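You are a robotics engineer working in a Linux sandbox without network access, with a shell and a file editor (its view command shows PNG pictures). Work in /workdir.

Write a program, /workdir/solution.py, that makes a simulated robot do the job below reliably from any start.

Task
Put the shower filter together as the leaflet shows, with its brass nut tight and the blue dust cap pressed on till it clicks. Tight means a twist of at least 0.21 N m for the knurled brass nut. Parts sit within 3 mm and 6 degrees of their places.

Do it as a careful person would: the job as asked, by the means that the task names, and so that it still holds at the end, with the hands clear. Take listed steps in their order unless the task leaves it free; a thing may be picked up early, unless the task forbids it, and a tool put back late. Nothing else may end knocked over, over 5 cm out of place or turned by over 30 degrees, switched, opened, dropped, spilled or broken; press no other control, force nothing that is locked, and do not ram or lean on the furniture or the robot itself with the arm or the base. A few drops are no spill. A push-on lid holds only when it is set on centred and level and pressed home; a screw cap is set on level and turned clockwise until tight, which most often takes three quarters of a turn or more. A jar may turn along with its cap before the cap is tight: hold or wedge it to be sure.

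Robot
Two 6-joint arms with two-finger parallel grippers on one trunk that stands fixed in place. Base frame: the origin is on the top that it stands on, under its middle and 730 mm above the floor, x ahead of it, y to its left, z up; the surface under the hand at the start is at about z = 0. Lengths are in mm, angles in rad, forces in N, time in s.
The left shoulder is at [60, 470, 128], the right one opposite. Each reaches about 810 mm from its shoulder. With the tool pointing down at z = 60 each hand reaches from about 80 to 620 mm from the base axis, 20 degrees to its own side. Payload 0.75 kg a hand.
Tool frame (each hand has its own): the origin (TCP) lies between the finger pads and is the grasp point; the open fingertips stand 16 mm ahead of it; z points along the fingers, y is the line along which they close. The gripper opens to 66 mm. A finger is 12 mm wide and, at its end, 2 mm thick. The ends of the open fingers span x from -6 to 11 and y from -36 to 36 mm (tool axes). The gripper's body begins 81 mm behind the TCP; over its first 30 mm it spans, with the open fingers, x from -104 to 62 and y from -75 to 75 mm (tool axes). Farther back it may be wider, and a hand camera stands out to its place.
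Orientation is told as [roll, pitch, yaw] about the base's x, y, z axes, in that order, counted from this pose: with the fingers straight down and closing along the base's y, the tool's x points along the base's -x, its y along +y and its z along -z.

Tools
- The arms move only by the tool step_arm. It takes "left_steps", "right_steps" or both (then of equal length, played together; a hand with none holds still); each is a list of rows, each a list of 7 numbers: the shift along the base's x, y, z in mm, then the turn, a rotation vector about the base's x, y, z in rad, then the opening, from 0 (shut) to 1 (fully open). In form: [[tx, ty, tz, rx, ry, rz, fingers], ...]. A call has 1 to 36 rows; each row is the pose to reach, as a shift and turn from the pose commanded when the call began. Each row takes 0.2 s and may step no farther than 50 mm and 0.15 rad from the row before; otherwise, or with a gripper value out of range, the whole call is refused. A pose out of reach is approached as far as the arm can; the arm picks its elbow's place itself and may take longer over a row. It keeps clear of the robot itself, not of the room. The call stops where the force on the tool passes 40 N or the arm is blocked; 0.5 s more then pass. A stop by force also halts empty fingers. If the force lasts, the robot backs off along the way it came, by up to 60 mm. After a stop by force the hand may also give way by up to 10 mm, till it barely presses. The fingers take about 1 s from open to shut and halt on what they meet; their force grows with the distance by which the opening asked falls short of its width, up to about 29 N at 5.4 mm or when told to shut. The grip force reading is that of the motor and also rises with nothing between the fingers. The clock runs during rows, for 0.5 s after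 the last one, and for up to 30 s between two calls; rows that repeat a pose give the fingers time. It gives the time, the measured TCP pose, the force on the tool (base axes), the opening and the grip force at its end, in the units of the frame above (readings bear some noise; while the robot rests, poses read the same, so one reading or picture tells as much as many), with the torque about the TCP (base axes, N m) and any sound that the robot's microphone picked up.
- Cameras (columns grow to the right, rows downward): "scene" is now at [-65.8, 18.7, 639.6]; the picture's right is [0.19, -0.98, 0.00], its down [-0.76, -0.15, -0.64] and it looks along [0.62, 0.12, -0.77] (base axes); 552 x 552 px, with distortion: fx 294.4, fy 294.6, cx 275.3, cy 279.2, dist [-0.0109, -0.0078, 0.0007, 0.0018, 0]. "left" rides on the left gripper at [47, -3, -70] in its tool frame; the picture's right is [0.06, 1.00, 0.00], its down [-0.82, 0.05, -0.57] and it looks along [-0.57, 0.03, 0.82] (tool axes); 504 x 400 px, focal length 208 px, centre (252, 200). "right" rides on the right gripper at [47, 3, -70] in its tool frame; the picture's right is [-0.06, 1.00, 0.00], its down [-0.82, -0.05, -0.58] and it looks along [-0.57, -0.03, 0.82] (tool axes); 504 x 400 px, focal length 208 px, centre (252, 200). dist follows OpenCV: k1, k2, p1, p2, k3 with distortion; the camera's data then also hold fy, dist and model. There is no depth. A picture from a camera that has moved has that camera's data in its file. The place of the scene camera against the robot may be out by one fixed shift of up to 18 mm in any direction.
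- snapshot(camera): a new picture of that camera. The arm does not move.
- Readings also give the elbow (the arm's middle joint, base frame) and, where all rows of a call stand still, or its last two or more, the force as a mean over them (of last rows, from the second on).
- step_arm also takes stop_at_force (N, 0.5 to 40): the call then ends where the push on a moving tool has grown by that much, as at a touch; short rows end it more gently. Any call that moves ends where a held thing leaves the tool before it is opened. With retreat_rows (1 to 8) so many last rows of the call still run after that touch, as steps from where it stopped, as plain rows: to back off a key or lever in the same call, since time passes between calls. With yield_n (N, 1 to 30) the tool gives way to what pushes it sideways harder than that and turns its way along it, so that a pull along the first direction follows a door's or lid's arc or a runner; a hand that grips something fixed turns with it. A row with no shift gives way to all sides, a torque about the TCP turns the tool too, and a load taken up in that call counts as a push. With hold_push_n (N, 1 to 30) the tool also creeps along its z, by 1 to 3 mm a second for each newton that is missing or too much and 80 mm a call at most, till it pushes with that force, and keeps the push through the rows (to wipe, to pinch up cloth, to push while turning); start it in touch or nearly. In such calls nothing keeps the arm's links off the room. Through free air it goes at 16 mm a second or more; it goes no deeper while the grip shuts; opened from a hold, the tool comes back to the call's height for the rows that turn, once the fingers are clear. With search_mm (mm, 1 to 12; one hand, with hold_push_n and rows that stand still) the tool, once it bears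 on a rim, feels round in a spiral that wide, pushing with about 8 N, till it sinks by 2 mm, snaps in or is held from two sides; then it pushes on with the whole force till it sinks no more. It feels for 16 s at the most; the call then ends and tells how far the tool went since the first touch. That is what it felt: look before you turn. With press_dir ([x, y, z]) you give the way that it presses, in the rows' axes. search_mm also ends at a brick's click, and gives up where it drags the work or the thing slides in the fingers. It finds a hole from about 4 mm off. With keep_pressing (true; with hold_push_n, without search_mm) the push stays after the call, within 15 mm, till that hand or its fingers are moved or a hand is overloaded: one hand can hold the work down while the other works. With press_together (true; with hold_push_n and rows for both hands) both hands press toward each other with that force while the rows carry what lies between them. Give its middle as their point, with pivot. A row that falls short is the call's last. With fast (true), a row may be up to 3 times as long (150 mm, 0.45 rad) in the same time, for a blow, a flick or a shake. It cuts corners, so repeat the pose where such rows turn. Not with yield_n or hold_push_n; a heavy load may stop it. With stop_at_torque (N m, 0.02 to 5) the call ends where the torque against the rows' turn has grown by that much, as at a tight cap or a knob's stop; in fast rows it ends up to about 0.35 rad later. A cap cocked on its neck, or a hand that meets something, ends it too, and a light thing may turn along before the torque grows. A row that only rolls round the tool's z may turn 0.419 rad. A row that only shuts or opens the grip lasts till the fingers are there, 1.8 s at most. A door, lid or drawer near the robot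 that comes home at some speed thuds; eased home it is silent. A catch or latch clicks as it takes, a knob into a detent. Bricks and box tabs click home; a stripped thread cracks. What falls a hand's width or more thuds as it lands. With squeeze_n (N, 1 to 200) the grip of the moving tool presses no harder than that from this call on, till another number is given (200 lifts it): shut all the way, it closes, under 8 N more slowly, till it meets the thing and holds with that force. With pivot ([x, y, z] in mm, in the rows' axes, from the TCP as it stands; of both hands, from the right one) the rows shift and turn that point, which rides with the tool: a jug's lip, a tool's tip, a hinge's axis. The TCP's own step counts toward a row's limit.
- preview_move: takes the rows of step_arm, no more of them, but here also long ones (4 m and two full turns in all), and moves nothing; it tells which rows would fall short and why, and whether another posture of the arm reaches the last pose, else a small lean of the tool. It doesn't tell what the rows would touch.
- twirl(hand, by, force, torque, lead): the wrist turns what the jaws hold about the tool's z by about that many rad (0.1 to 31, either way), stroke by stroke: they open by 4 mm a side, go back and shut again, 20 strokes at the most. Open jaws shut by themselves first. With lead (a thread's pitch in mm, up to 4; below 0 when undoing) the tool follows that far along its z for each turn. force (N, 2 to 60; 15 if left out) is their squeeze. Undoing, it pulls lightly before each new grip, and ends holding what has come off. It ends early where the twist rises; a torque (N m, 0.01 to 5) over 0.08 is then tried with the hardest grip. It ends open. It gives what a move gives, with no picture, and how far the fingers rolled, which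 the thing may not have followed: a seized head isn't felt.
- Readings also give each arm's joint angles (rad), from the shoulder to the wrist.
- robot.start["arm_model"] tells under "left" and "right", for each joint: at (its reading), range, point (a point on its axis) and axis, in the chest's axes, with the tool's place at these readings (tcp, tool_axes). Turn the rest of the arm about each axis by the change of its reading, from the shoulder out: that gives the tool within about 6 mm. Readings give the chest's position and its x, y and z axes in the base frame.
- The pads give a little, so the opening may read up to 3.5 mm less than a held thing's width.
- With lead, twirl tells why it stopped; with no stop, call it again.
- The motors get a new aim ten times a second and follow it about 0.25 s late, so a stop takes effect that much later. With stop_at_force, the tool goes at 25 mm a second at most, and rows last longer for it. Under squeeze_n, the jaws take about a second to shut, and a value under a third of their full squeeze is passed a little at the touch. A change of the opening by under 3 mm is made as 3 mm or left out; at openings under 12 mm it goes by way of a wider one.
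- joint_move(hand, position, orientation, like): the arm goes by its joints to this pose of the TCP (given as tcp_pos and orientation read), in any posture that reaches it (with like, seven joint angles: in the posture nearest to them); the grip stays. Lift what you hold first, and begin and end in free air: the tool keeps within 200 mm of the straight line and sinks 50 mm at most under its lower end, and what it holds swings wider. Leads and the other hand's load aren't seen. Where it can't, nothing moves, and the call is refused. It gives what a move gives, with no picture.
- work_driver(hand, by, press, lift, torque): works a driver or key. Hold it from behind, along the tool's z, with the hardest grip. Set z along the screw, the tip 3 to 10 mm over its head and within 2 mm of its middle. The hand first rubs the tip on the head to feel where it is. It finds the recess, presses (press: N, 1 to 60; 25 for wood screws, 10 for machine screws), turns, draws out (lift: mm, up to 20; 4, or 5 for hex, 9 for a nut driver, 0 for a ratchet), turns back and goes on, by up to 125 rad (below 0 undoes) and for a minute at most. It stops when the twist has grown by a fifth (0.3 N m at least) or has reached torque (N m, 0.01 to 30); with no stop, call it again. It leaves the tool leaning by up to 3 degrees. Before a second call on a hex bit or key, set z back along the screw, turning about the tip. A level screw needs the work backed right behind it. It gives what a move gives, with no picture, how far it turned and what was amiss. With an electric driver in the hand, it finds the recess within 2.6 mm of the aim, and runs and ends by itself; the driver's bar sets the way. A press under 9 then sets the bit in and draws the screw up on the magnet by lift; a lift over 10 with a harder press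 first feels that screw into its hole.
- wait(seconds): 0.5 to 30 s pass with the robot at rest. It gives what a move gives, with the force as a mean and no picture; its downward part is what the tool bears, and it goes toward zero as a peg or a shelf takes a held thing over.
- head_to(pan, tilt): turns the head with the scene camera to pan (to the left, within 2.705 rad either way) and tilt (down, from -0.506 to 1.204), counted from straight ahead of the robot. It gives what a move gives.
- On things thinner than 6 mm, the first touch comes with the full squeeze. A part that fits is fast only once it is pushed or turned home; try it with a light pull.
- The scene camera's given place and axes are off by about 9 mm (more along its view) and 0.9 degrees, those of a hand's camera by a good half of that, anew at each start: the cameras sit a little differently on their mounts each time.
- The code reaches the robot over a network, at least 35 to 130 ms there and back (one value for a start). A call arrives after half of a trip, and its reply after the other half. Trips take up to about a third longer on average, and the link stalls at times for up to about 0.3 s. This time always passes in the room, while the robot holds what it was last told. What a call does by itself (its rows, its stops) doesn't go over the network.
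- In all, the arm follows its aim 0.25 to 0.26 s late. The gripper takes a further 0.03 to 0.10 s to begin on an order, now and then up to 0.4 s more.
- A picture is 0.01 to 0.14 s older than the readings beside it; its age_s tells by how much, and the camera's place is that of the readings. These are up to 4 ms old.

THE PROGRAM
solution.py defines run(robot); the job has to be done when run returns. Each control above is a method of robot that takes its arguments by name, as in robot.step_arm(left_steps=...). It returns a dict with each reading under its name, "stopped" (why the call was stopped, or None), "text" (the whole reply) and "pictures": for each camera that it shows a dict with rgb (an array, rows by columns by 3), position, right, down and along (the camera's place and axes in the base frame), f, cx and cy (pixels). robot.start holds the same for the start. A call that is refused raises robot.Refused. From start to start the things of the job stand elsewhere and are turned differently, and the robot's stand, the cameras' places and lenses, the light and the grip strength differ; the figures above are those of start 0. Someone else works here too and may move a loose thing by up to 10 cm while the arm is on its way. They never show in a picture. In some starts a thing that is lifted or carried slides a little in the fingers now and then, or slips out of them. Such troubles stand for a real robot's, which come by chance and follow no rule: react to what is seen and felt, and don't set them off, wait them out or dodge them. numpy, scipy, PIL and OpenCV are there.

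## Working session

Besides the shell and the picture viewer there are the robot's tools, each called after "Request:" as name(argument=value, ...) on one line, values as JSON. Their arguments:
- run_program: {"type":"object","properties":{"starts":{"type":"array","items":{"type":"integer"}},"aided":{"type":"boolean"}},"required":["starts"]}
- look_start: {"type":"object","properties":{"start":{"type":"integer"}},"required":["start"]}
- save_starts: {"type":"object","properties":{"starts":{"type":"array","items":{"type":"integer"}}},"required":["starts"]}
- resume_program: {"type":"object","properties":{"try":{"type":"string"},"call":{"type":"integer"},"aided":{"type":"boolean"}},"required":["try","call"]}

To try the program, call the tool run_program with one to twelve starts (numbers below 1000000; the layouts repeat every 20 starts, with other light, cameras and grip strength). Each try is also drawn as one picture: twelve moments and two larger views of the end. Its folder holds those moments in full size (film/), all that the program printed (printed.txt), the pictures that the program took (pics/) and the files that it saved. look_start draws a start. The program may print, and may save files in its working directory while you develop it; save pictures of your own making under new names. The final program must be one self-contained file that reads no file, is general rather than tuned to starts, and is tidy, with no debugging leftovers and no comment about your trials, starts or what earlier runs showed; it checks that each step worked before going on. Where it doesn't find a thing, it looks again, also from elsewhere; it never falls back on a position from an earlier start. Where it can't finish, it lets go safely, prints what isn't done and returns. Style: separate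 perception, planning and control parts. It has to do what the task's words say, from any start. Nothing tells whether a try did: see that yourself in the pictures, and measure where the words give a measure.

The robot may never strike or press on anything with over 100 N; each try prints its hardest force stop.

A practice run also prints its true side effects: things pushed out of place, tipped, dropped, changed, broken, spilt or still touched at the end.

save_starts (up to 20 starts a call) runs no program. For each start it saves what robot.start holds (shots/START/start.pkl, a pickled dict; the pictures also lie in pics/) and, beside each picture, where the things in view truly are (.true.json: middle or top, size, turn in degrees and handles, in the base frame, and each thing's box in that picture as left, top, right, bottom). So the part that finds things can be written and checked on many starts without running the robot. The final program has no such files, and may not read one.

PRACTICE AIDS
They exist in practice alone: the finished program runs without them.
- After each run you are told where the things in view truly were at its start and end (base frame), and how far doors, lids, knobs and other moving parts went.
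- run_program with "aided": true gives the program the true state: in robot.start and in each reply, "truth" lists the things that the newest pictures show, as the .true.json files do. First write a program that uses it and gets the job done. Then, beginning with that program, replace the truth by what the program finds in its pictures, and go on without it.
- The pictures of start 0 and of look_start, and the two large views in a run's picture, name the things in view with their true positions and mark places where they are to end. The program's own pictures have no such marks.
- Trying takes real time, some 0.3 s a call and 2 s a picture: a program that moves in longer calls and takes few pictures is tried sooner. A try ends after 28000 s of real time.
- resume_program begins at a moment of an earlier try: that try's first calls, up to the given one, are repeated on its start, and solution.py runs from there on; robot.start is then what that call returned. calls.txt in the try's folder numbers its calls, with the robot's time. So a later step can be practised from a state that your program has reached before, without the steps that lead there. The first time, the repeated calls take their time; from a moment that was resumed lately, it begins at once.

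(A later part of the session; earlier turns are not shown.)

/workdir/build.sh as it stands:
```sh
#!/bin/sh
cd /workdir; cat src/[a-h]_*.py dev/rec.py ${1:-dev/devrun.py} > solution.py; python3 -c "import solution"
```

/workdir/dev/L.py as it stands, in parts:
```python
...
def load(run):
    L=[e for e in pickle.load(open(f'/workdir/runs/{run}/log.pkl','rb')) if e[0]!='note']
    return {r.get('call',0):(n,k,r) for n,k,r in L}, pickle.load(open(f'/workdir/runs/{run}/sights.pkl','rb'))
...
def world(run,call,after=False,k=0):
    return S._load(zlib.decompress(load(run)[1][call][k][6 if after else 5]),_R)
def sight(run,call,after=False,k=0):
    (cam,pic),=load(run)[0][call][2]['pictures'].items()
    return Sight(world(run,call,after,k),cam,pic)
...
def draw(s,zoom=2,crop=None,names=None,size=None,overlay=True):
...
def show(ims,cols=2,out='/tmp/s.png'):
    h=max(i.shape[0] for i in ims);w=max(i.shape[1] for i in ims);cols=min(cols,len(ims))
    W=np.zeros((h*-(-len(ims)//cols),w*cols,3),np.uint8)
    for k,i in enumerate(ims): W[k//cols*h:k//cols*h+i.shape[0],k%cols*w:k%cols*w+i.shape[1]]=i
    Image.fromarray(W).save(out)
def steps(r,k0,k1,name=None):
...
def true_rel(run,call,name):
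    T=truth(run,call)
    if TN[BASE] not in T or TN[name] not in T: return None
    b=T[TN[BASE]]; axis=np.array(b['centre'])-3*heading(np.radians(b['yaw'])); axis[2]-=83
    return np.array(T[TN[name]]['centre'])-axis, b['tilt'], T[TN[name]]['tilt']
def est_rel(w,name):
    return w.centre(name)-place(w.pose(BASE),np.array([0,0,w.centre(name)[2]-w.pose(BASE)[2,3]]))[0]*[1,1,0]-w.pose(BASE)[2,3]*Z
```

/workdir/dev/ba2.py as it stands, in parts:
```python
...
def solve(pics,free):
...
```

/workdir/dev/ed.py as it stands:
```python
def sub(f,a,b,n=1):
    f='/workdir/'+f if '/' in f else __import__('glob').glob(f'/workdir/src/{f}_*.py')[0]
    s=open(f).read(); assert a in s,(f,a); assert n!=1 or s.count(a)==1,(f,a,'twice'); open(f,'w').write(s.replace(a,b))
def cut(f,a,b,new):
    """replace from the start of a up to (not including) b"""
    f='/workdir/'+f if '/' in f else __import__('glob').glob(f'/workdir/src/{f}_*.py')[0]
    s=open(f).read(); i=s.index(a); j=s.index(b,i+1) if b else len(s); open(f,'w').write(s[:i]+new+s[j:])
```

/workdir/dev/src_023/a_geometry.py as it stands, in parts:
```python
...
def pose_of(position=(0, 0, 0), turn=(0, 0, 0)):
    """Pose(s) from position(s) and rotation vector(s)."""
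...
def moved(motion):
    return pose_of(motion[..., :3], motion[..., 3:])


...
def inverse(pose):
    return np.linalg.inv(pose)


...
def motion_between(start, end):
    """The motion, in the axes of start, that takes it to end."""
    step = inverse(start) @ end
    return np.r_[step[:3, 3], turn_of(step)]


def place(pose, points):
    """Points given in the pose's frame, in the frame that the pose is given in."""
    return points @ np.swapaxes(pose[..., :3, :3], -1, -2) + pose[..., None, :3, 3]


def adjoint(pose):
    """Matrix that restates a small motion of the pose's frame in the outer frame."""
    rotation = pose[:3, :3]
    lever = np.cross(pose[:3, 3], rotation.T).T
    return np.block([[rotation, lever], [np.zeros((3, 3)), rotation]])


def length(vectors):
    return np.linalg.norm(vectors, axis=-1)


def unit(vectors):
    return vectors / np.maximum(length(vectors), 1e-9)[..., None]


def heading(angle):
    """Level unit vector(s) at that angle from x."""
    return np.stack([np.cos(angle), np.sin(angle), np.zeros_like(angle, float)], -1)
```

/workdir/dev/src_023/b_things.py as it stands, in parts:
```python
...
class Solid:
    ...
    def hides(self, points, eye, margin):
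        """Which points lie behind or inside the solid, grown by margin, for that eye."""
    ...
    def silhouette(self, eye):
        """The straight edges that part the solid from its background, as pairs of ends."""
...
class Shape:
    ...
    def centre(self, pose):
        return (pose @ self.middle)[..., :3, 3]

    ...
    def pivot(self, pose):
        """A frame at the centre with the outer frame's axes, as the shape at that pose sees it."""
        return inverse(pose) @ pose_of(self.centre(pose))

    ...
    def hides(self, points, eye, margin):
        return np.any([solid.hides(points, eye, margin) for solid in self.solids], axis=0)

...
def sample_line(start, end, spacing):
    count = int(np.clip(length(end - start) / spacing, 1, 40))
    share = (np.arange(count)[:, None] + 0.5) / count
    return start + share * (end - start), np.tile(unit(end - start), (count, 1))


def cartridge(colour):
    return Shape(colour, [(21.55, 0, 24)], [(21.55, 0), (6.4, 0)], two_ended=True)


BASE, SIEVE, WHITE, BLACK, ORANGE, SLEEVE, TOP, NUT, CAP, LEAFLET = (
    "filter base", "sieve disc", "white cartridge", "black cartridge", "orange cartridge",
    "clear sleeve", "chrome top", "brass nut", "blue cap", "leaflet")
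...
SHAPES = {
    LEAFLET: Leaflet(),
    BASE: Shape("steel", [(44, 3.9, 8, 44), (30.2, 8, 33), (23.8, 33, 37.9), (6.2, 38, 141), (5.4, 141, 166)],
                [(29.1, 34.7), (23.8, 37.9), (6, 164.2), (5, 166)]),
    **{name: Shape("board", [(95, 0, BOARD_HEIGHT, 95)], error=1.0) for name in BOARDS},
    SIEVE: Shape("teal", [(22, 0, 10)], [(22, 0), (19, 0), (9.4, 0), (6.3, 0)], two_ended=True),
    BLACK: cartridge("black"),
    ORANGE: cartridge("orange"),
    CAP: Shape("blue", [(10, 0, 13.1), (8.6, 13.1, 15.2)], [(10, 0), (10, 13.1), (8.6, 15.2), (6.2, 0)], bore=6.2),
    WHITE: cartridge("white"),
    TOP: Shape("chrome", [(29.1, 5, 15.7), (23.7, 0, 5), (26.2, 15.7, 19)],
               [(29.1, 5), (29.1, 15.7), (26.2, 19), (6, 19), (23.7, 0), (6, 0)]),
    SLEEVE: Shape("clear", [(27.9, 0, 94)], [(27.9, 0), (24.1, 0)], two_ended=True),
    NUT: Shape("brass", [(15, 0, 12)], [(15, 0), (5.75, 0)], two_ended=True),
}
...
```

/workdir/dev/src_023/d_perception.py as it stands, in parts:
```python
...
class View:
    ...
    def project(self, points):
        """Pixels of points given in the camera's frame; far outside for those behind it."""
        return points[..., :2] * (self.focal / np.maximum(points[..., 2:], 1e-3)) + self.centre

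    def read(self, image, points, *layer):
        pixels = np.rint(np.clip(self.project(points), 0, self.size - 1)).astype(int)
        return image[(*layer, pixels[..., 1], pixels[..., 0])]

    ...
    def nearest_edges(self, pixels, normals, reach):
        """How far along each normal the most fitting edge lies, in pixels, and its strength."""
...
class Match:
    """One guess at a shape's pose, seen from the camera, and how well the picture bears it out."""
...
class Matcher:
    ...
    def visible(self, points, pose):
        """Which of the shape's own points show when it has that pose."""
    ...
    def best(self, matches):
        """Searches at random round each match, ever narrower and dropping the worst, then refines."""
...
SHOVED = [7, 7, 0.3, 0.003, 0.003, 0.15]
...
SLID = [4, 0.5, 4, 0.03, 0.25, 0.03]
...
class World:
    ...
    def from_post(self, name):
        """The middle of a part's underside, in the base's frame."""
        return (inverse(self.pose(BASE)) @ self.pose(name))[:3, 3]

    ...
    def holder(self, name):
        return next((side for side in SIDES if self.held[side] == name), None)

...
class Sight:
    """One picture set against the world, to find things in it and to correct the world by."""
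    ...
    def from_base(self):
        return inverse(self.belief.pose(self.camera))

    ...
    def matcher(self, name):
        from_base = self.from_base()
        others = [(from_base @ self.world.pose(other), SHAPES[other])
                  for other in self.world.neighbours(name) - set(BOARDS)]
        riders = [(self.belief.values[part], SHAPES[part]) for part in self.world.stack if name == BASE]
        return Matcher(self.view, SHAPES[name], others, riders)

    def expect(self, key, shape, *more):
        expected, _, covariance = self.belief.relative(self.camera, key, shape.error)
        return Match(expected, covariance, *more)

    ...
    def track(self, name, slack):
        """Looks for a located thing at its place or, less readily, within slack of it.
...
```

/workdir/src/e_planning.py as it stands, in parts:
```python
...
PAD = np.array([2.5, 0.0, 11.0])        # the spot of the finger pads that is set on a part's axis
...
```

View /tmp/s.png

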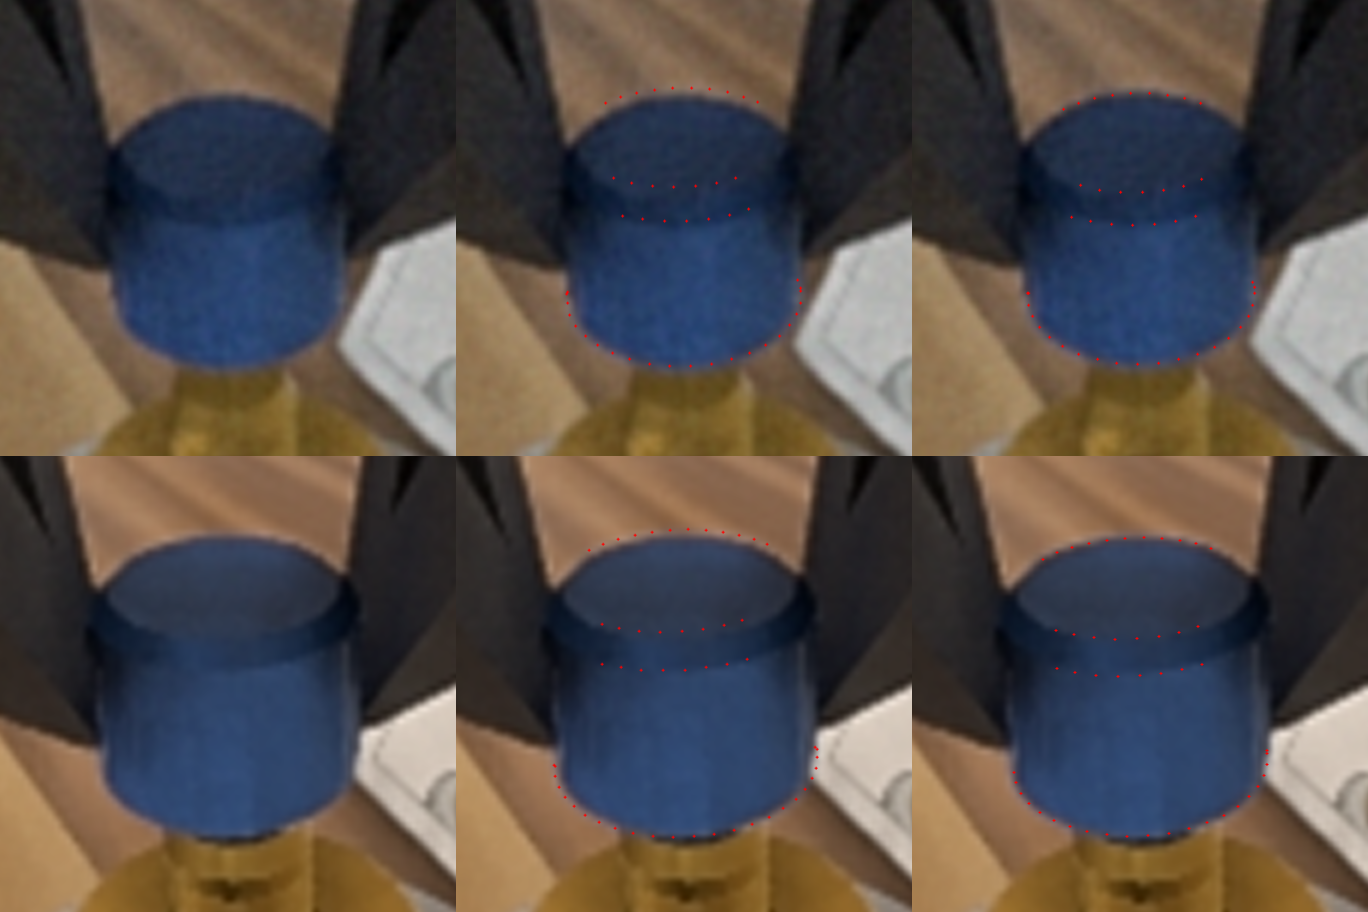

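```bash
cd /workdir/dev; cat > fitshape.py <<'EOF'
from L import *
import glob
from scipy.optimize import least_squares
name={'cap':CAP,'nut':NUT,'white':WHITE,'black':BLACK,'orange':ORANGE,'top':TOP,'sieve':SIEVE,'sleeve':SLEEVE}[sys.argv[1]]
shape=SHAPES[name]
pairs=[]
for d in sorted(glob.glob('../runs/023_*')):
    run=d[8:];C,Sg=load(run);n=0
    for k in sorted(Sg):
        if k+1 in Sg and Sg[k][0][1]=='review' and Sg[k+1][0][1]=='review' and name in Sg[k][0][4] and name in Sg[k+1][0][4] and Sg[k][0][0]!=Sg[k+1][0][0] and 'scene' not in (Sg[k][0][0],Sg[k+1][0][0]):
            w=world(run,k+1)
            if w.holder(name)==Sg[k+1][0][0] and n<3:
                n+=1;ss=[]
                for kk in (k,k+1):
                    (cam,pic),=C[kk][2]['pictures'].items();s=Sight(w,cam,pic);ss.append((s.from_base(),s.matcher(name)))
                pairs.append([w.pose(name),ss])
print(len(pairs))
rims=list(shape.rims);P=np.array(rims,float);sil=shape.radius
# unknown: per rim (dr,dz), silhouette dr; per pair 6 pose
for it in range(4):
    A=[];b=[];nr=len(rims);N=2*nr+1;cnt=np.zeros(nr+1)
    for i,(pose,ss) in enumerate(pairs):
        for fb,m in ss:
            T=fb@pose;eye=inverse(T)[:3,3];v=m.view
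            sets=[]
            for j,(r,z) in enumerate(P):
                out=heading(np.arange(60)*np.pi/30);sets.append((j,out*r+z*Z,out*rims[j][0]+rims[j][1]*Z,np.cross(Z,out),out))
            for e in shape.solids[0].silhouette(eye):
                p,dd=sample_line(*e,1.5);out=unit(p*[1,1,0]);sets.append((nr,p+out*(sil-shape.radius),p,dd,out))
            for j,p,p0,dd,out in sets:
                ok=~shape.hides(p0,eye,-0.3)&m.visible(p0,T)
                if not ok.any(): continue
                p,dd,out=p[ok],dd[ok],out[ok];seen=place(T,p);px=v.project(seen);nrm=unit((v.project(place(T,p+.01*dd))-px)[:,::-1]*[1,-1])
                off,st=v.nearest_edges(px,nrm,2);wt=np.sqrt(np.clip(st/8,0,1)**2/(1+(off/.7)**2)**2)
                pull=(np.c_[nrm,-(nrm*seen[:,:2]).sum(1)/seen[:,2]]*v.focal/seen[:,2:])@T[:3,:3]
                a=np.zeros((len(p),N+6*len(pairs)));a[:,2*j]=(pull*out).sum(1)
                if j<nr: a[:,2*j+1]=pull[:,2]
                a[:,N+6*i:N+6*i+6]=np.c_[pull,np.cross(p,pull)]
                A.append(a*wt[:,None]);b.append(off*wt);cnt[j]+=(wt**2).sum()
    A=np.concatenate(A);b=np.concatenate(b);reg=np.r_[np.full(N,1.0),np.tile([.05,.05,.05,30,30,1e3],len(pairs))]
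    for j,(r,z) in enumerate(rims):
        if z==0: reg[2*j+1]=1e6
    x=np.linalg.solve(A.T@A+np.diag(reg),A.T@b);P+=x[:2*nr].reshape(-1,2);sil+=x[2*nr]
    for i,p in enumerate(pairs): p[0]=p[0]@moved(x[N+6*i:N+6*i+6])
print(name,'silhouette',round(sil,2),int(cnt[-1]),*[f'{a}->({b[0]:.2f},{b[1]:.2f})n{int(c)}' for a,b,c in zip(rims,P,cnt)])
EOF
export OMP_NUM_THREADS=1; (for n in cap nut white top; do python3 fitshape.py $n; done > /tmp/f1.txt 2>&1 & for n in black orange sieve sleeve; do python3 fitshape.py $n; done > /tmp/f2.txt 2>&1; wait); cat /tmp/f1.txt /tmp/f2.txt
```

```text
20
blue cap silhouette 9.9 128 (10, 0)->(9.71,0.00)n702 (10, 13.1)->(9.91,13.24)n444 (8.6, 15.2)->(8.44,14.94)n530 (6.2, 0)->(6.66,-0.00)n190
19
brass nut silhouette 15.45 61 (15, 0)->(14.85,0.00)n593 (5.75, 0)->(4.50,-0.00)n136 (15, 12)->(14.99,11.85)n631 (5.75, 12)->(6.22,11.69)n1084
35
white cartridge silhouette 21.95 317 (21.55, 0)->(21.77,-0.00)n1196 (6.4, 0)->(7.61,0.00)n569 (21.55, 24)->(21.55,23.79)n1154 (6.4, 24)->(6.53,23.68)n1737
33
chrome top silhouette 29.09 286 (29.1, 5)->(29.02,4.76)n973 (29.1, 15.7)->(29.16,15.97)n1051 (26.2, 19)->(26.06,18.99)n1735 (6, 19)->(6.51,18.97)n2213 (23.7, 0)->(24.04,0.00)n456 (6, 0)->(6.76,-0.00)n349
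33
black cartridge silhouette 21.4 356 (21.55, 0)->(21.52,0.00)n1288 (6.4, 0)->(6.92,-0.00)n430 (21.55, 24)->(21.69,23.81)n1100 (6.4, 24)->(6.51,23.81)n1996
32
orange cartridge silhouette 21.67 314 (21.55, 0)->(21.67,0.00)n1193 (6.4, 0)->(7.65,-0.00)n303 (21.55, 24)->(21.65,23.94)n1187 (6.4, 24)->(6.52,23.76)n1872
36
sieve disc silhouette 21.87 134 (22, 0)->(22.02,0.00)n1113 (19, 0)->(21.32,0.00)n387 (9.4, 0)->(8.75,-0.00)n430 (6.3, 0)->(7.12,-0.00)n478 (22, 10)->(21.76,9.80)n1369 (19, 10)->(19.17,10.01)n1766 (9.4, 10)->(9.43,10.01)n2406 (6.3, 10)->(6.53,9.57)n1809
33
clear sleeve silhouette 27.98 2571 (27.9, 0)->(27.98,0.00)n1042 (24.1, 0)->(24.92,-0.00)n31 (27.9, 94)->(27.83,94.25)n1112 (24.1, 94)->(24.19,94.06)n657
```

```bash
cd /workdir/dev; python3 - <<'EOF'
from ed import *
sub('b','''[(21.55, 0, 24)], [(21.55, 0), (6.4, 0)]''','''[(21.6, 0, 23.9)], [(21.6, 0), (6.5, 0)]''')
sub('b','(19, 0), (9.4, 0), (6.3, 0)]','(19.1, 0), (9.4, 0), (6.5, 0)]')
sub('b','''[(10, 0, 13.1), (8.6, 13.1, 15.2)], [(10, 0), (10, 13.1), (8.6, 15.2), (6.2, 0)], bore=6.2)''','''[(9.8, 0, 13.2), (8.4, 13.2, 14.9)], [(9.7, 0), (9.9, 13.2), (8.4, 14.9), (6.2, 0)], bore=6.2)''')
sub('b','[(29.1, 5), (29.1, 15.7), (26.2, 19), (6, 19), (23.7, 0), (6, 0)]','[(29.1, 4.9), (29.1, 15.8), (26.1, 19), (6.5, 19), (23.7, 0), (6.5, 0)]')
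sub('b','[(15, 0, 12)], [(15, 0), (5.75, 0)]','[(14.9, 0, 11.9)], [(14.9, 0), (6.1, 0)]')
EOF
cd ..; ./build.sh; cd dev; cat > slack2.py <<'EOF'
from L import *
O=pickle.load(open('/tmp/slack.pkl','rb'))[int(sys.argv[1])::2]
out=[]
for o in O:
    run,k,name='023_start'+o[0],o[1],o[2]
    s=sight(run,k);w=s.world
    if BASE in w.located: s.track(BASE,SHOVED)
    m=s.matcher(name);sh=SHAPES[name]
    a=m.best([s.expect(name,sh) for _ in range(2)])
    root=adjoint(sh.pivot(w.belief.values[name]))*SLID
    b=m.best([Match(a.expected,a.covariance+root@root.T,0.08,SLID) for _ in range(3)])
    t=true_rel(run,k,name)[0];cam=w.belief.pose(s.camera)
    def err(mm):
        c=sh.centre(cam@mm.pose);return length(est_rel(w,name)+c-w.centre(name)-t)
    out.append((o[0],k,name,a.support,b.support,b.worth-a.worth,err(a),err(b),length(motion_between(a.pose,b.pose)[:3])))
pickle.dump(out,open(f'/tmp/slack2_{sys.argv[1]}.pkl','wb'))
EOF
export OMP_NUM_THREADS=1; (python3 slack2.py 0 & python3 slack2.py 1; wait); python3 - <<'EOF'
import pickle,numpy as np
np.set_printoptions(precision=2,suppress=True,linewidth=200)
O=sorted(pickle.load(open('/tmp/slack2_0.pkl','rb'))+pickle.load(open('/tmp/slack2_1.pkl','rb')),key=lambda o:(o[2],o[3]))
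for n in sorted({o[2] for o in O}):
    A=np.array([o[3:] for o in O if o[2]==n]);W=A[A[:,2]>0]
    print(n,len(A),'wins',len(W),'support n/s',W[:,0].mean().round(2),W[:,1].mean().round(2),'err n/s',W[:,3].mean().round(2),W[:,4].mean().round(2))
for o in O:
    if o[5]>0 and (o[8]>2.5 or o[3]<0.6): print(o[:3],np.array(o[3:]))
EOF
```

```text
black cartridge 10 wins 10 support n/s 0.74 0.89 err n/s 1.82 1.15
blue cap 46 wins 1 support n/s 0.82 0.84 err n/s 0.68 2.74
brass nut 11 wins 5 support n/s 0.76 0.82 err n/s 1.26 1.46
chrome top 5 wins 5 support n/s 0.71 0.88 err n/s 2.78 1.58
clear sleeve 43 wins 31 support n/s 0.56 0.72 err n/s 4.0 3.72
orange cartridge 8 wins 8 support n/s 0.64 0.89 err n/s 2.34 1.47
sieve disc 4 wins 3 support n/s 0.71 0.81 err n/s 1.34 0.58
white cartridge 23 wins 14 support n/s 0.71 0.82 err n/s 1.22 1.27
('2', 167, 'black cartridge') [0.41 0.84 0.38 3.95 1.54 3.36]
('7', 294, 'black cartridge') [0.6  0.88 0.33 3.08 1.9  1.06]
('18', 592, 'blue cap') [0.82 0.84 0.01 0.68 2.74 2.81]
('7', 416, 'chrome top') [0.42 0.84 0.4  5.57 1.9  3.81]
('11', 503, 'clear sleeve') [ 0.32  0.54  0.23 19.07 22.77  3.91]
('11', 542, 'clear sleeve') [ 0.34  0.72  0.55 28.69 17.29 13.17]
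('11', 545, 'clear sleeve') [ 0.4   0.72  0.11 14.42  5.85 11.1 ]
('3', 365, 'clear sleeve') [0.44 0.79 0.23 1.75 1.35 2.46]
('11', 604, 'clear sleeve') [0.45 0.72 0.25 6.03 1.46 8.21]
('3', 349, 'clear sleeve') [0.48 0.74 0.08 1.92 1.24 1.88]
('7', 356, 'clear sleeve') [0.49 0.73 0.26 2.57 1.38 5.34]
('16', 440, 'clear sleeve') [0.49 0.72 0.29 3.96 1.84 2.06]
('11', 472, 'clear sleeve') [0.5  0.82 0.55 1.01 5.63 4.38]
('11', 478, 'clear sleeve') [ 0.53  0.82  0.37  4.65 11.64 10.64]
('17', 339, 'clear sleeve') [0.54 0.62 0.17 2.11 0.59 2.5 ]
('5', 333, 'clear sleeve') [0.55 0.65 0.14 1.5  1.87 2.31]
('11', 422, 'clear sleeve') [0.55 0.67 0.11 5.15 1.88 4.7 ]
('2', 251, 'clear sleeve') [0.57 0.74 0.09 1.62 4.48 4.5 ]
('11', 558, 'clear sleeve') [0.57 0.69 0.03 1.56 0.72 1.13]
('7', 362, 'clear sleeve') [0.58 0.76 0.12 0.43 1.4  1.47]
('2', 268, 'clear sleeve') [0.59 0.78 0.12 1.09 2.28 2.73]
('18', 303, 'clear sleeve') [0.65 0.73 0.06 1.83 1.2  2.51]
('11', 487, 'clear sleeve') [ 0.66  0.72  0.26 13.14 18.16  7.05]
('7', 316, 'orange cartridge') [0.35 0.91 0.67 5.75 1.53 4.28]
('4', 320, 'orange cartridge') [0.48 0.89 0.46 3.6  1.36 3.19]
('2', 125, 'white cartridge') [0.48 0.76 0.31 1.37 1.33 3.34]
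('10', 123, 'white cartridge') [0.56 0.82 0.27 0.53 1.24 1.63]
('1', 122, 'white cartridge') [0.56 0.78 0.2  1.6  1.11 1.36]
('12', 68, 'white cartridge') [0.8  0.9  0.08 1.14 1.36 2.74]
```

```bash
cd /workdir/dev; OMP_NUM_THREADS=1 python3 -c "
from L import *
ims=[];run='023_start11'
for k in (463,472,478,487):
    a=sight(run,k);b=sight(run,k,1);c=a.world.centre(SLEEVE)
    for s in (a,b):
        im=draw(s,2,None,[SLEEVE]);ims.append(im[150:700,300:700])
print([ (k,true_rel(run,k,SLEEVE)) for k in (471,478,487)])
show(ims,4)
steps(run,467,488,SLEEVE)
"
```

```text
[(471, (array([ -2.85,   1.64, 226.  ]), 0, 10)), (478, (array([ -4.85,  -1.36, 175.  ]), 0, 13)), (487, (array([ -8.85,  -2.36, 164.  ]), 0, 9))]
467 r 15 [387.6, 59.1, 288.8] [ 974  456  929  164  967 -218] [-6 -9 -8] 
468 l 24 [289.4, 484.9, 248.6] [ -70 -431 1925    5 1637  -65] [-2  0  0] 
469 r 21 [375.6, 62.7, 278.7] [1239  531  916 -777 1100  998] [ 0  0 -3] 
470 l 26 [388.6, 167.6, 171.0] [  496   108  1773   688  1038 -1419] [-6  4 -4] 
471 look l [  0.6   2.1 177.8] [ -0.3   3.  178. ] True B
472 look r [ -0.3   3.  178. ] [  2.2   2.4 180.2] True -
473 r 14 [ -0.1   2.  127.8] [1257  499 1166 -932  955 1232] [-1 -2 -2] 
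474 r 4 [  0.1  -1.3 129.5] [1257  499 1166 -944  956 1218] [-1 -6 -2] 
475 r 4 [ -0.3  -0.1 129. ] [1257  499 1166 -941  958 1230] [-2 -6 -4] 
476 r 4 [  0.    0.3 129.1] [1257  499 1166 -941  958 1234] [1 3 0] 
477 look l [  0.    0.3 129.1] [  0.    0.3 129.1] False B
478 look r [  0.    0.3 129.1] [  3.1  -4.  140.2] True -
479 r 4 [  2.1  -2.2 135.4] [1241  496 1166 -881  937 1180] [ 1 -1 -2] 
480 r 4 [ -0.   -0.1 127.4] [1243  503 1166 -867  949 1222] [ 1 -1 -2] 
481 r 4 [  0.   -0.  127.7] [1241  503 1166 -866  949 1222] [-1  0 -1] 
482 r 4 [  0.1   0.1 127.8] [1241  503 1166 -866  949 1222] [ 0  0 -1] 
483 r 4 [ -0.3   0.5 127.4] [1241  503 1166 -862  949 1213] [ 1  1 -1] 
484 r 4 [ -0.1   0.5 127.9] [1241  503 1164 -862  949 1213] [-2 -7 -5] 
485 r 4 [ -0.4   0.7 127.9] [1241  503 1164 -859  949 1208] [-1 -5 -2] 
486 look l [ -0.4   0.7 127.9] [ -0.4   0.7 127.9] False B
487 look r [ -0.4   0.7 127.9] [  3.8  -5.1 136.2] True -
```

View /tmp/s.png

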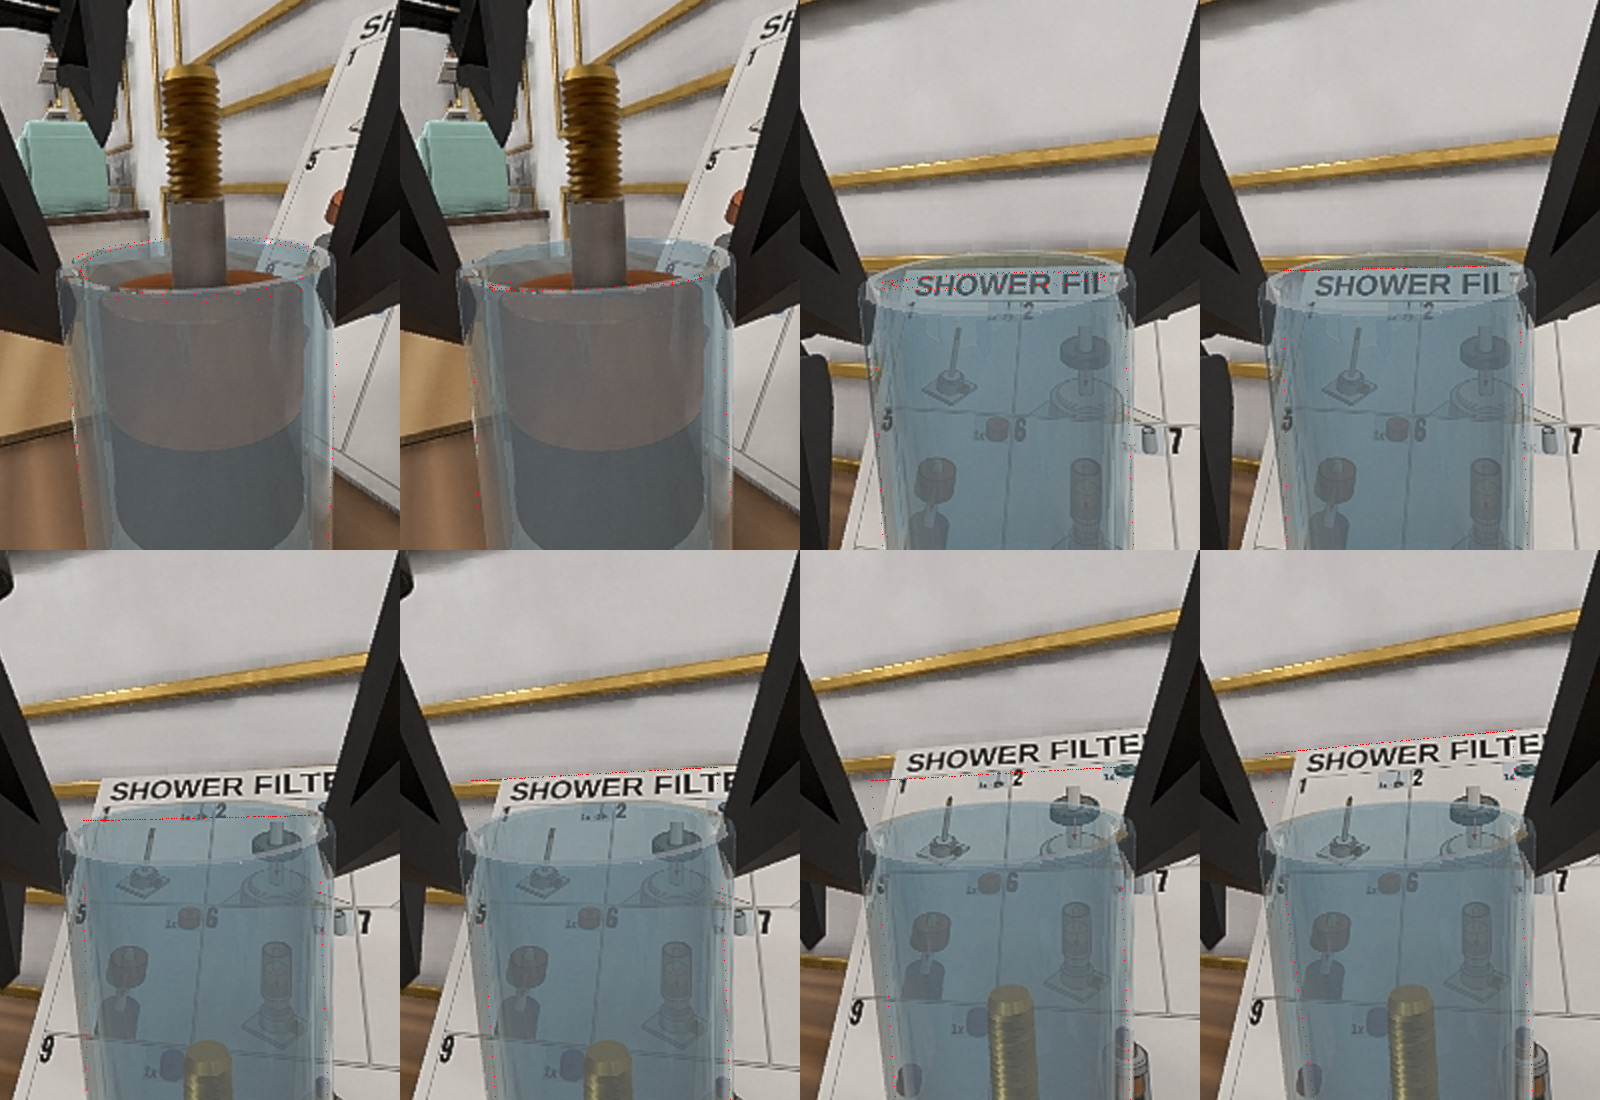

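```bash
cd /workdir/dev; cat > policy.py <<'EOF'
from L import *
import glob,copy
part=int(sys.argv[1]);rng=np.random.default_rng(part);out=[]
def track(w,run,k,name,slack):
    (cam,pic),=load(run)[0][k][2]['pictures'].items();key=(run,k)
    if key not in V: V[key]=Sight(w,cam,pic)
    s=V[key];s.world,s.belief=w,w.belief
    s.track(BASE,SHOVED)
    return s.track(name,slack)
for d in sorted(glob.glob('../runs/023_*'))[part::2]:
    run=d[8:];C,Sg=load(run);pairs={}
    for k in sorted(Sg):
        if k+1 in Sg and Sg[k][0][1]==Sg[k+1][0][1]=='review' and Sg[k][0][0]!=Sg[k+1][0][0] and 'scene' not in (Sg[k][0][0],Sg[k+1][0][0]):
            name=world(run,k).held[Sg[k+1][0][0]]
            if name and name in Sg[k+1][0][4] and not (run=='023_start11' and 463<k<560): pairs.setdefault(name,[]).append(k)
    for name,ks in pairs.items():
        for k in rng.permutation(ks)[:4 if name==SLEEVE else 1]:
            V={};ref=world(run,k+1,1).from_post(name);t=true_rel(run,k,name)
            for slip in (0,1):
                mo=np.array([rng.normal()*2,0,rng.normal()*2,0,rng.choice([-1,1])*rng.uniform(.06,.2),0])*slip
                row=[]
                for pol in range(3):
                    w=world(run,k);w.belief.values[name]=pose_of(PAD)@moved(mo)@pose_of(-PAD)@w.belief.values[name]
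                    a=track(w,run,k,name,None if pol==0 else SLID)
                    b=track(w,run,k+1,name,None if pol==1 and a else SLID)
                    e=w.from_post(name)-ref;row+=[length(e[:2]),abs(e[2]),length(est_rel(w,name)-t[0]) if t else np.nan,bool(a),bool(b)]
                out.append((run[9:],int(k),name,slip,np.array(row,float)))
pickle.dump(out,open(f'/tmp/pol{part}.pkl','wb'))
EOF
cat > policy_show.py <<'EOF'
import pickle,numpy as np
np.set_printoptions(precision=1,suppress=True,linewidth=200)
O=pickle.load(open('/tmp/pol0.pkl','rb'))+pickle.load(open('/tmp/pol1.pkl','rb'))
for slip in (0,1):
  for n in sorted({o[2] for o in O}):
    A=np.array([o[4] for o in O if o[2]==n and o[3]==slip]).reshape(-1,len(O[0][4])//5,5)
    print(slip,n[:6],len(A),' | '.join(f'xy {np.mean(a[:,0]):.1f} max {a[:,0].max():4.1f} true {np.nanmean(a[:,2]):.1f} seen {a[:,3].mean():.1f} {a[:,4].mean():.1f}' for a in A.transpose(1,0,2)))
EOF
export OMP_NUM_THREADS=1; time (python3 policy.py 0 & python3 policy.py 1; wait); python3 policy_show.py
```

```text
0 black  11 xy 0.1 max  0.3 true 1.0 seen 1.0 1.0 | xy 0.1 max  0.4 true 1.0 seen 1.0 1.0 | xy 0.1 max  0.1 true 1.0 seen 1.0 1.0
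0 blue c 11 xy 1.0 max  2.7 true 1.9 seen 0.5 1.0 | xy 0.9 max  2.7 true 1.4 seen 0.5 1.0 | xy 0.8 max  2.7 true 1.4 seen 0.5 1.0
0 brass  11 xy 0.3 max  0.8 true 1.0 seen 0.5 1.0 | xy 0.6 max  3.5 true 1.3 seen 0.5 0.9 | xy 0.3 max  0.9 true 1.0 seen 0.5 1.0
0 chrome 11 xy 0.1 max  0.3 true 1.8 seen 0.9 1.0 | xy 0.4 max  2.7 true 2.0 seen 1.0 0.9 | xy 0.2 max  0.6 true 1.8 seen 1.0 1.0
0 clear  44 xy 0.4 max  3.3 true 1.0 seen 1.0 1.0 | xy 0.7 max  4.8 true 1.0 seen 1.0 0.9 | xy 0.5 max  4.8 true 1.1 seen 1.0 1.0
0 orange 11 xy 0.1 max  0.5 true 1.3 seen 1.0 1.0 | xy 0.2 max  0.9 true 1.4 seen 1.0 1.0 | xy 0.1 max  0.4 true 1.3 seen 1.0 1.0
0 sieve  12 xy 0.1 max  0.1 true 1.1 seen 0.9 1.0 | xy 0.1 max  0.3 true 1.1 seen 0.9 1.0 | xy 0.1 max  0.1 true 1.0 seen 0.9 1.0
0 white  12 xy 0.2 max  0.5 true 1.2 seen 0.9 1.0 | xy 0.4 max  1.5 true 1.2 seen 0.9 1.0 | xy 0.2 max  0.5 true 1.2 seen 0.9 1.0
1 black  11 xy 0.2 max  0.3 true 1.0 seen 0.9 1.0 | xy 0.7 max  3.7 true 1.6 seen 1.0 0.7 | xy 0.2 max  0.4 true 0.9 seen 1.0 1.0
1 blue c 11 xy 1.2 max  3.1 true 2.2 seen 0.5 1.0 | xy 1.1 max  2.1 true 1.5 seen 0.5 1.0 | xy 1.3 max  2.8 true 1.4 seen 0.5 1.0
1 brass  11 xy 1.3 max  6.2 true 1.7 seen 0.5 1.0 | xy 0.6 max  1.5 true 1.2 seen 0.5 0.9 | xy 1.1 max  5.9 true 1.5 seen 0.5 1.0
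1 chrome 11 xy 0.2 max  0.4 true 1.8 seen 0.7 1.0 | xy 1.1 max  8.1 true 2.6 seen 1.0 0.8 | xy 0.2 max  0.4 true 1.8 seen 1.0 1.0
1 clear  44 xy 2.2 max 16.9 true 1.8 seen 0.4 0.9 | xy 1.1 max  5.1 true 1.2 seen 1.0 0.8 | xy 0.6 max  4.8 true 1.3 seen 1.0 1.0
1 orange 11 xy 0.2 max  0.4 true 1.4 seen 0.7 1.0 | xy 0.7 max  4.3 true 1.8 seen 0.9 0.9 | xy 0.2 max  0.4 true 1.4 seen 0.9 1.0
1 sieve  12 xy 0.2 max  0.6 true 0.9 seen 0.7 1.0 | xy 0.4 max  2.3 true 2.2 seen 0.9 0.8 | xy 0.2 max  0.9 true 1.1 seen 0.9 1.0
1 white  12 xy 1.2 max  8.1 true 2.2 seen 0.9 1.0 | xy 1.4 max  4.6 true 1.9 seen 1.0 0.8 | xy 0.3 max  0.9 true 1.2 seen 1.0 1.0
real	4m17.189s
user	7m51.647s
sys	0m1.800s
```

```bash
cd /workdir/dev; python3 - <<'EOF'
s=open('policy.py').read()
s=s.replace("if name and name in Sg[k+1][0][4] and not (run=='023_start11' and 463<k<560)","if name==SLEEVE and name in Sg[k+1][0][4]")
s=s.replace("rng.permutation(ks)[:4 if name==SLEEVE else 1]","(rng.permutation(ks)[:5] if run!='023_start11' else [k for k in ks if k>455])")
s=s.replace("range(3):","range(2):")
s=s.replace("""                    a=track(w,run,k,name,None if pol==0 else SLID)
                    b=track(w,run,k+1,name,None if pol==1 and a else SLID)""","""                    a=track(w,run,k+pol,name,SLID)
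                    b=track(w,run,k+1-pol,name,SLID)""")
s=s.replace("out.append((run[9:],int(k),name,","out.append((run[9:],int(k),name if run!='023_start11' else 'bad',")
open('policy2.py','w').write(s)
EOF
export OMP_NUM_THREADS=1; time (python3 policy2.py 0 & python3 policy2.py 1; wait); python3 policy_show.py; python3 - <<'EOF'
import pickle,numpy as np
np.set_printoptions(precision=1,suppress=True,linewidth=200)
O=pickle.load(open('/tmp/pol0.pkl','rb'))+pickle.load(open('/tmp/pol1.pkl','rb'))
for o in O:
    if (o[2]=='bad' and o[3]==0) or (o[2]!='bad' and max(o[4][0],o[4][5])>2): print(o[:2],o[3],o[4][[0,2,5,7]])
EOF
```

```text
0 bad 23 xy 3.8 max 14.1 true 3.4 seen 1.0 1.0 | xy 4.1 max 12.6 true 6.5 seen 0.9 0.9
0 clear  50 xy 0.5 max  8.1 true 1.0 seen 1.0 1.0 | xy 0.5 max  5.0 true 0.9 seen 1.0 1.0
1 bad 23 xy 2.9 max 12.1 true 6.5 seen 0.9 0.9 | xy 5.1 max 29.9 true 5.6 seen 0.8 0.9
1 clear  50 xy 0.6 max  4.8 true 1.1 seen 1.0 0.9 | xy 1.0 max  5.0 true 1.1 seen 0.9 1.0
('11', 459) 0 [0.1 0.5 0.5 0.5]
('11', 462) 0 [ 2.7  7.3 11.3  1.2]
('11', 465) 0 [ 7.7  1.7  9.7 13.8]
('11', 471) 0 [0.4 5.  6.1 1.4]
('11', 477) 0 [2.1 1.2 1.5 1.3]
('11', 486) 0 [ 7.2  1.4  9.  18.4]
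('11', 492) 0 [10.3 16.6  9.5  8.7]
('11', 502) 0 [ 5.2  0.7  6.  16. ]
('11', 511) 0 [13.5  6.3  6.7 23.8]
('11', 520) 0 [14.1  5.9  5.9 21.3]
('11', 541) 0 [ 1.8 17.1  8.3 31.4]
('11', 544) 0 [3.1 2.5 1.  1.7]
('11', 550) 0 [2.1 1.8 1.5 1. ]
('11', 557) 0 [1.  1.7 1.3 1.7]
('11', 566) 0 [0.1 0.6 0.2 0.6]
('11', 575) 0 [0.2 1.5 0.1 1.5]
('11', 578) 0 [0.2 0.8 0.1 1. ]
('11', 588) 0 [0.7 1.7 1.  1.1]
('11', 597) 0 [0.2 0.5 0.2 0.5]
('11', 600) 0 [13.1  0.8 12.6  1.1]
('11', 603) 0 [0.2 0.9 1.1 0.7]
('11', 612) 0 [0.  1.  0.7 1.1]
('11', 615) 0 [2.  0.6 0.7 0.6]
('16', 490) 1 [0.3 1.3 3.5 2.3]
('16', 484) 1 [0.1 0.7 3.2 1.7]
('18', 302) 0 [3.6 1.6 0.7 0.7]
('18', 302) 1 [3.  1.3 4.1 1.8]
('3', 348) 1 [0.  1.2 2.1 2.2]
('3', 364) 0 [2.  1.1 0.4 1.5]
('3', 364) 1 [1.8 1.3 2.2 1.5]
('5', 332) 0 [8.1 5.3 0.2 1. ]
('5', 325) 1 [0.1 1.1 2.7 0.6]
('12', 214) 1 [4.8 5.  0.1 1.1]
('12', 163) 0 [4.7 1.3 5.  1.5]
('12', 163) 1 [4.7 1.3 5.  1.3]
('12', 198) 1 [0.2 1.3 2.  0.6]
('7', 361) 0 [0.2 1.5 3.1 1.1]
('7', 361) 1 [3.4 1.3 3.3 1.3]
('7', 397) 1 [2.2 0.5 1.6 0.3]
real	2m9.085s
user	3m12.910s
sys	0m1.689s
```

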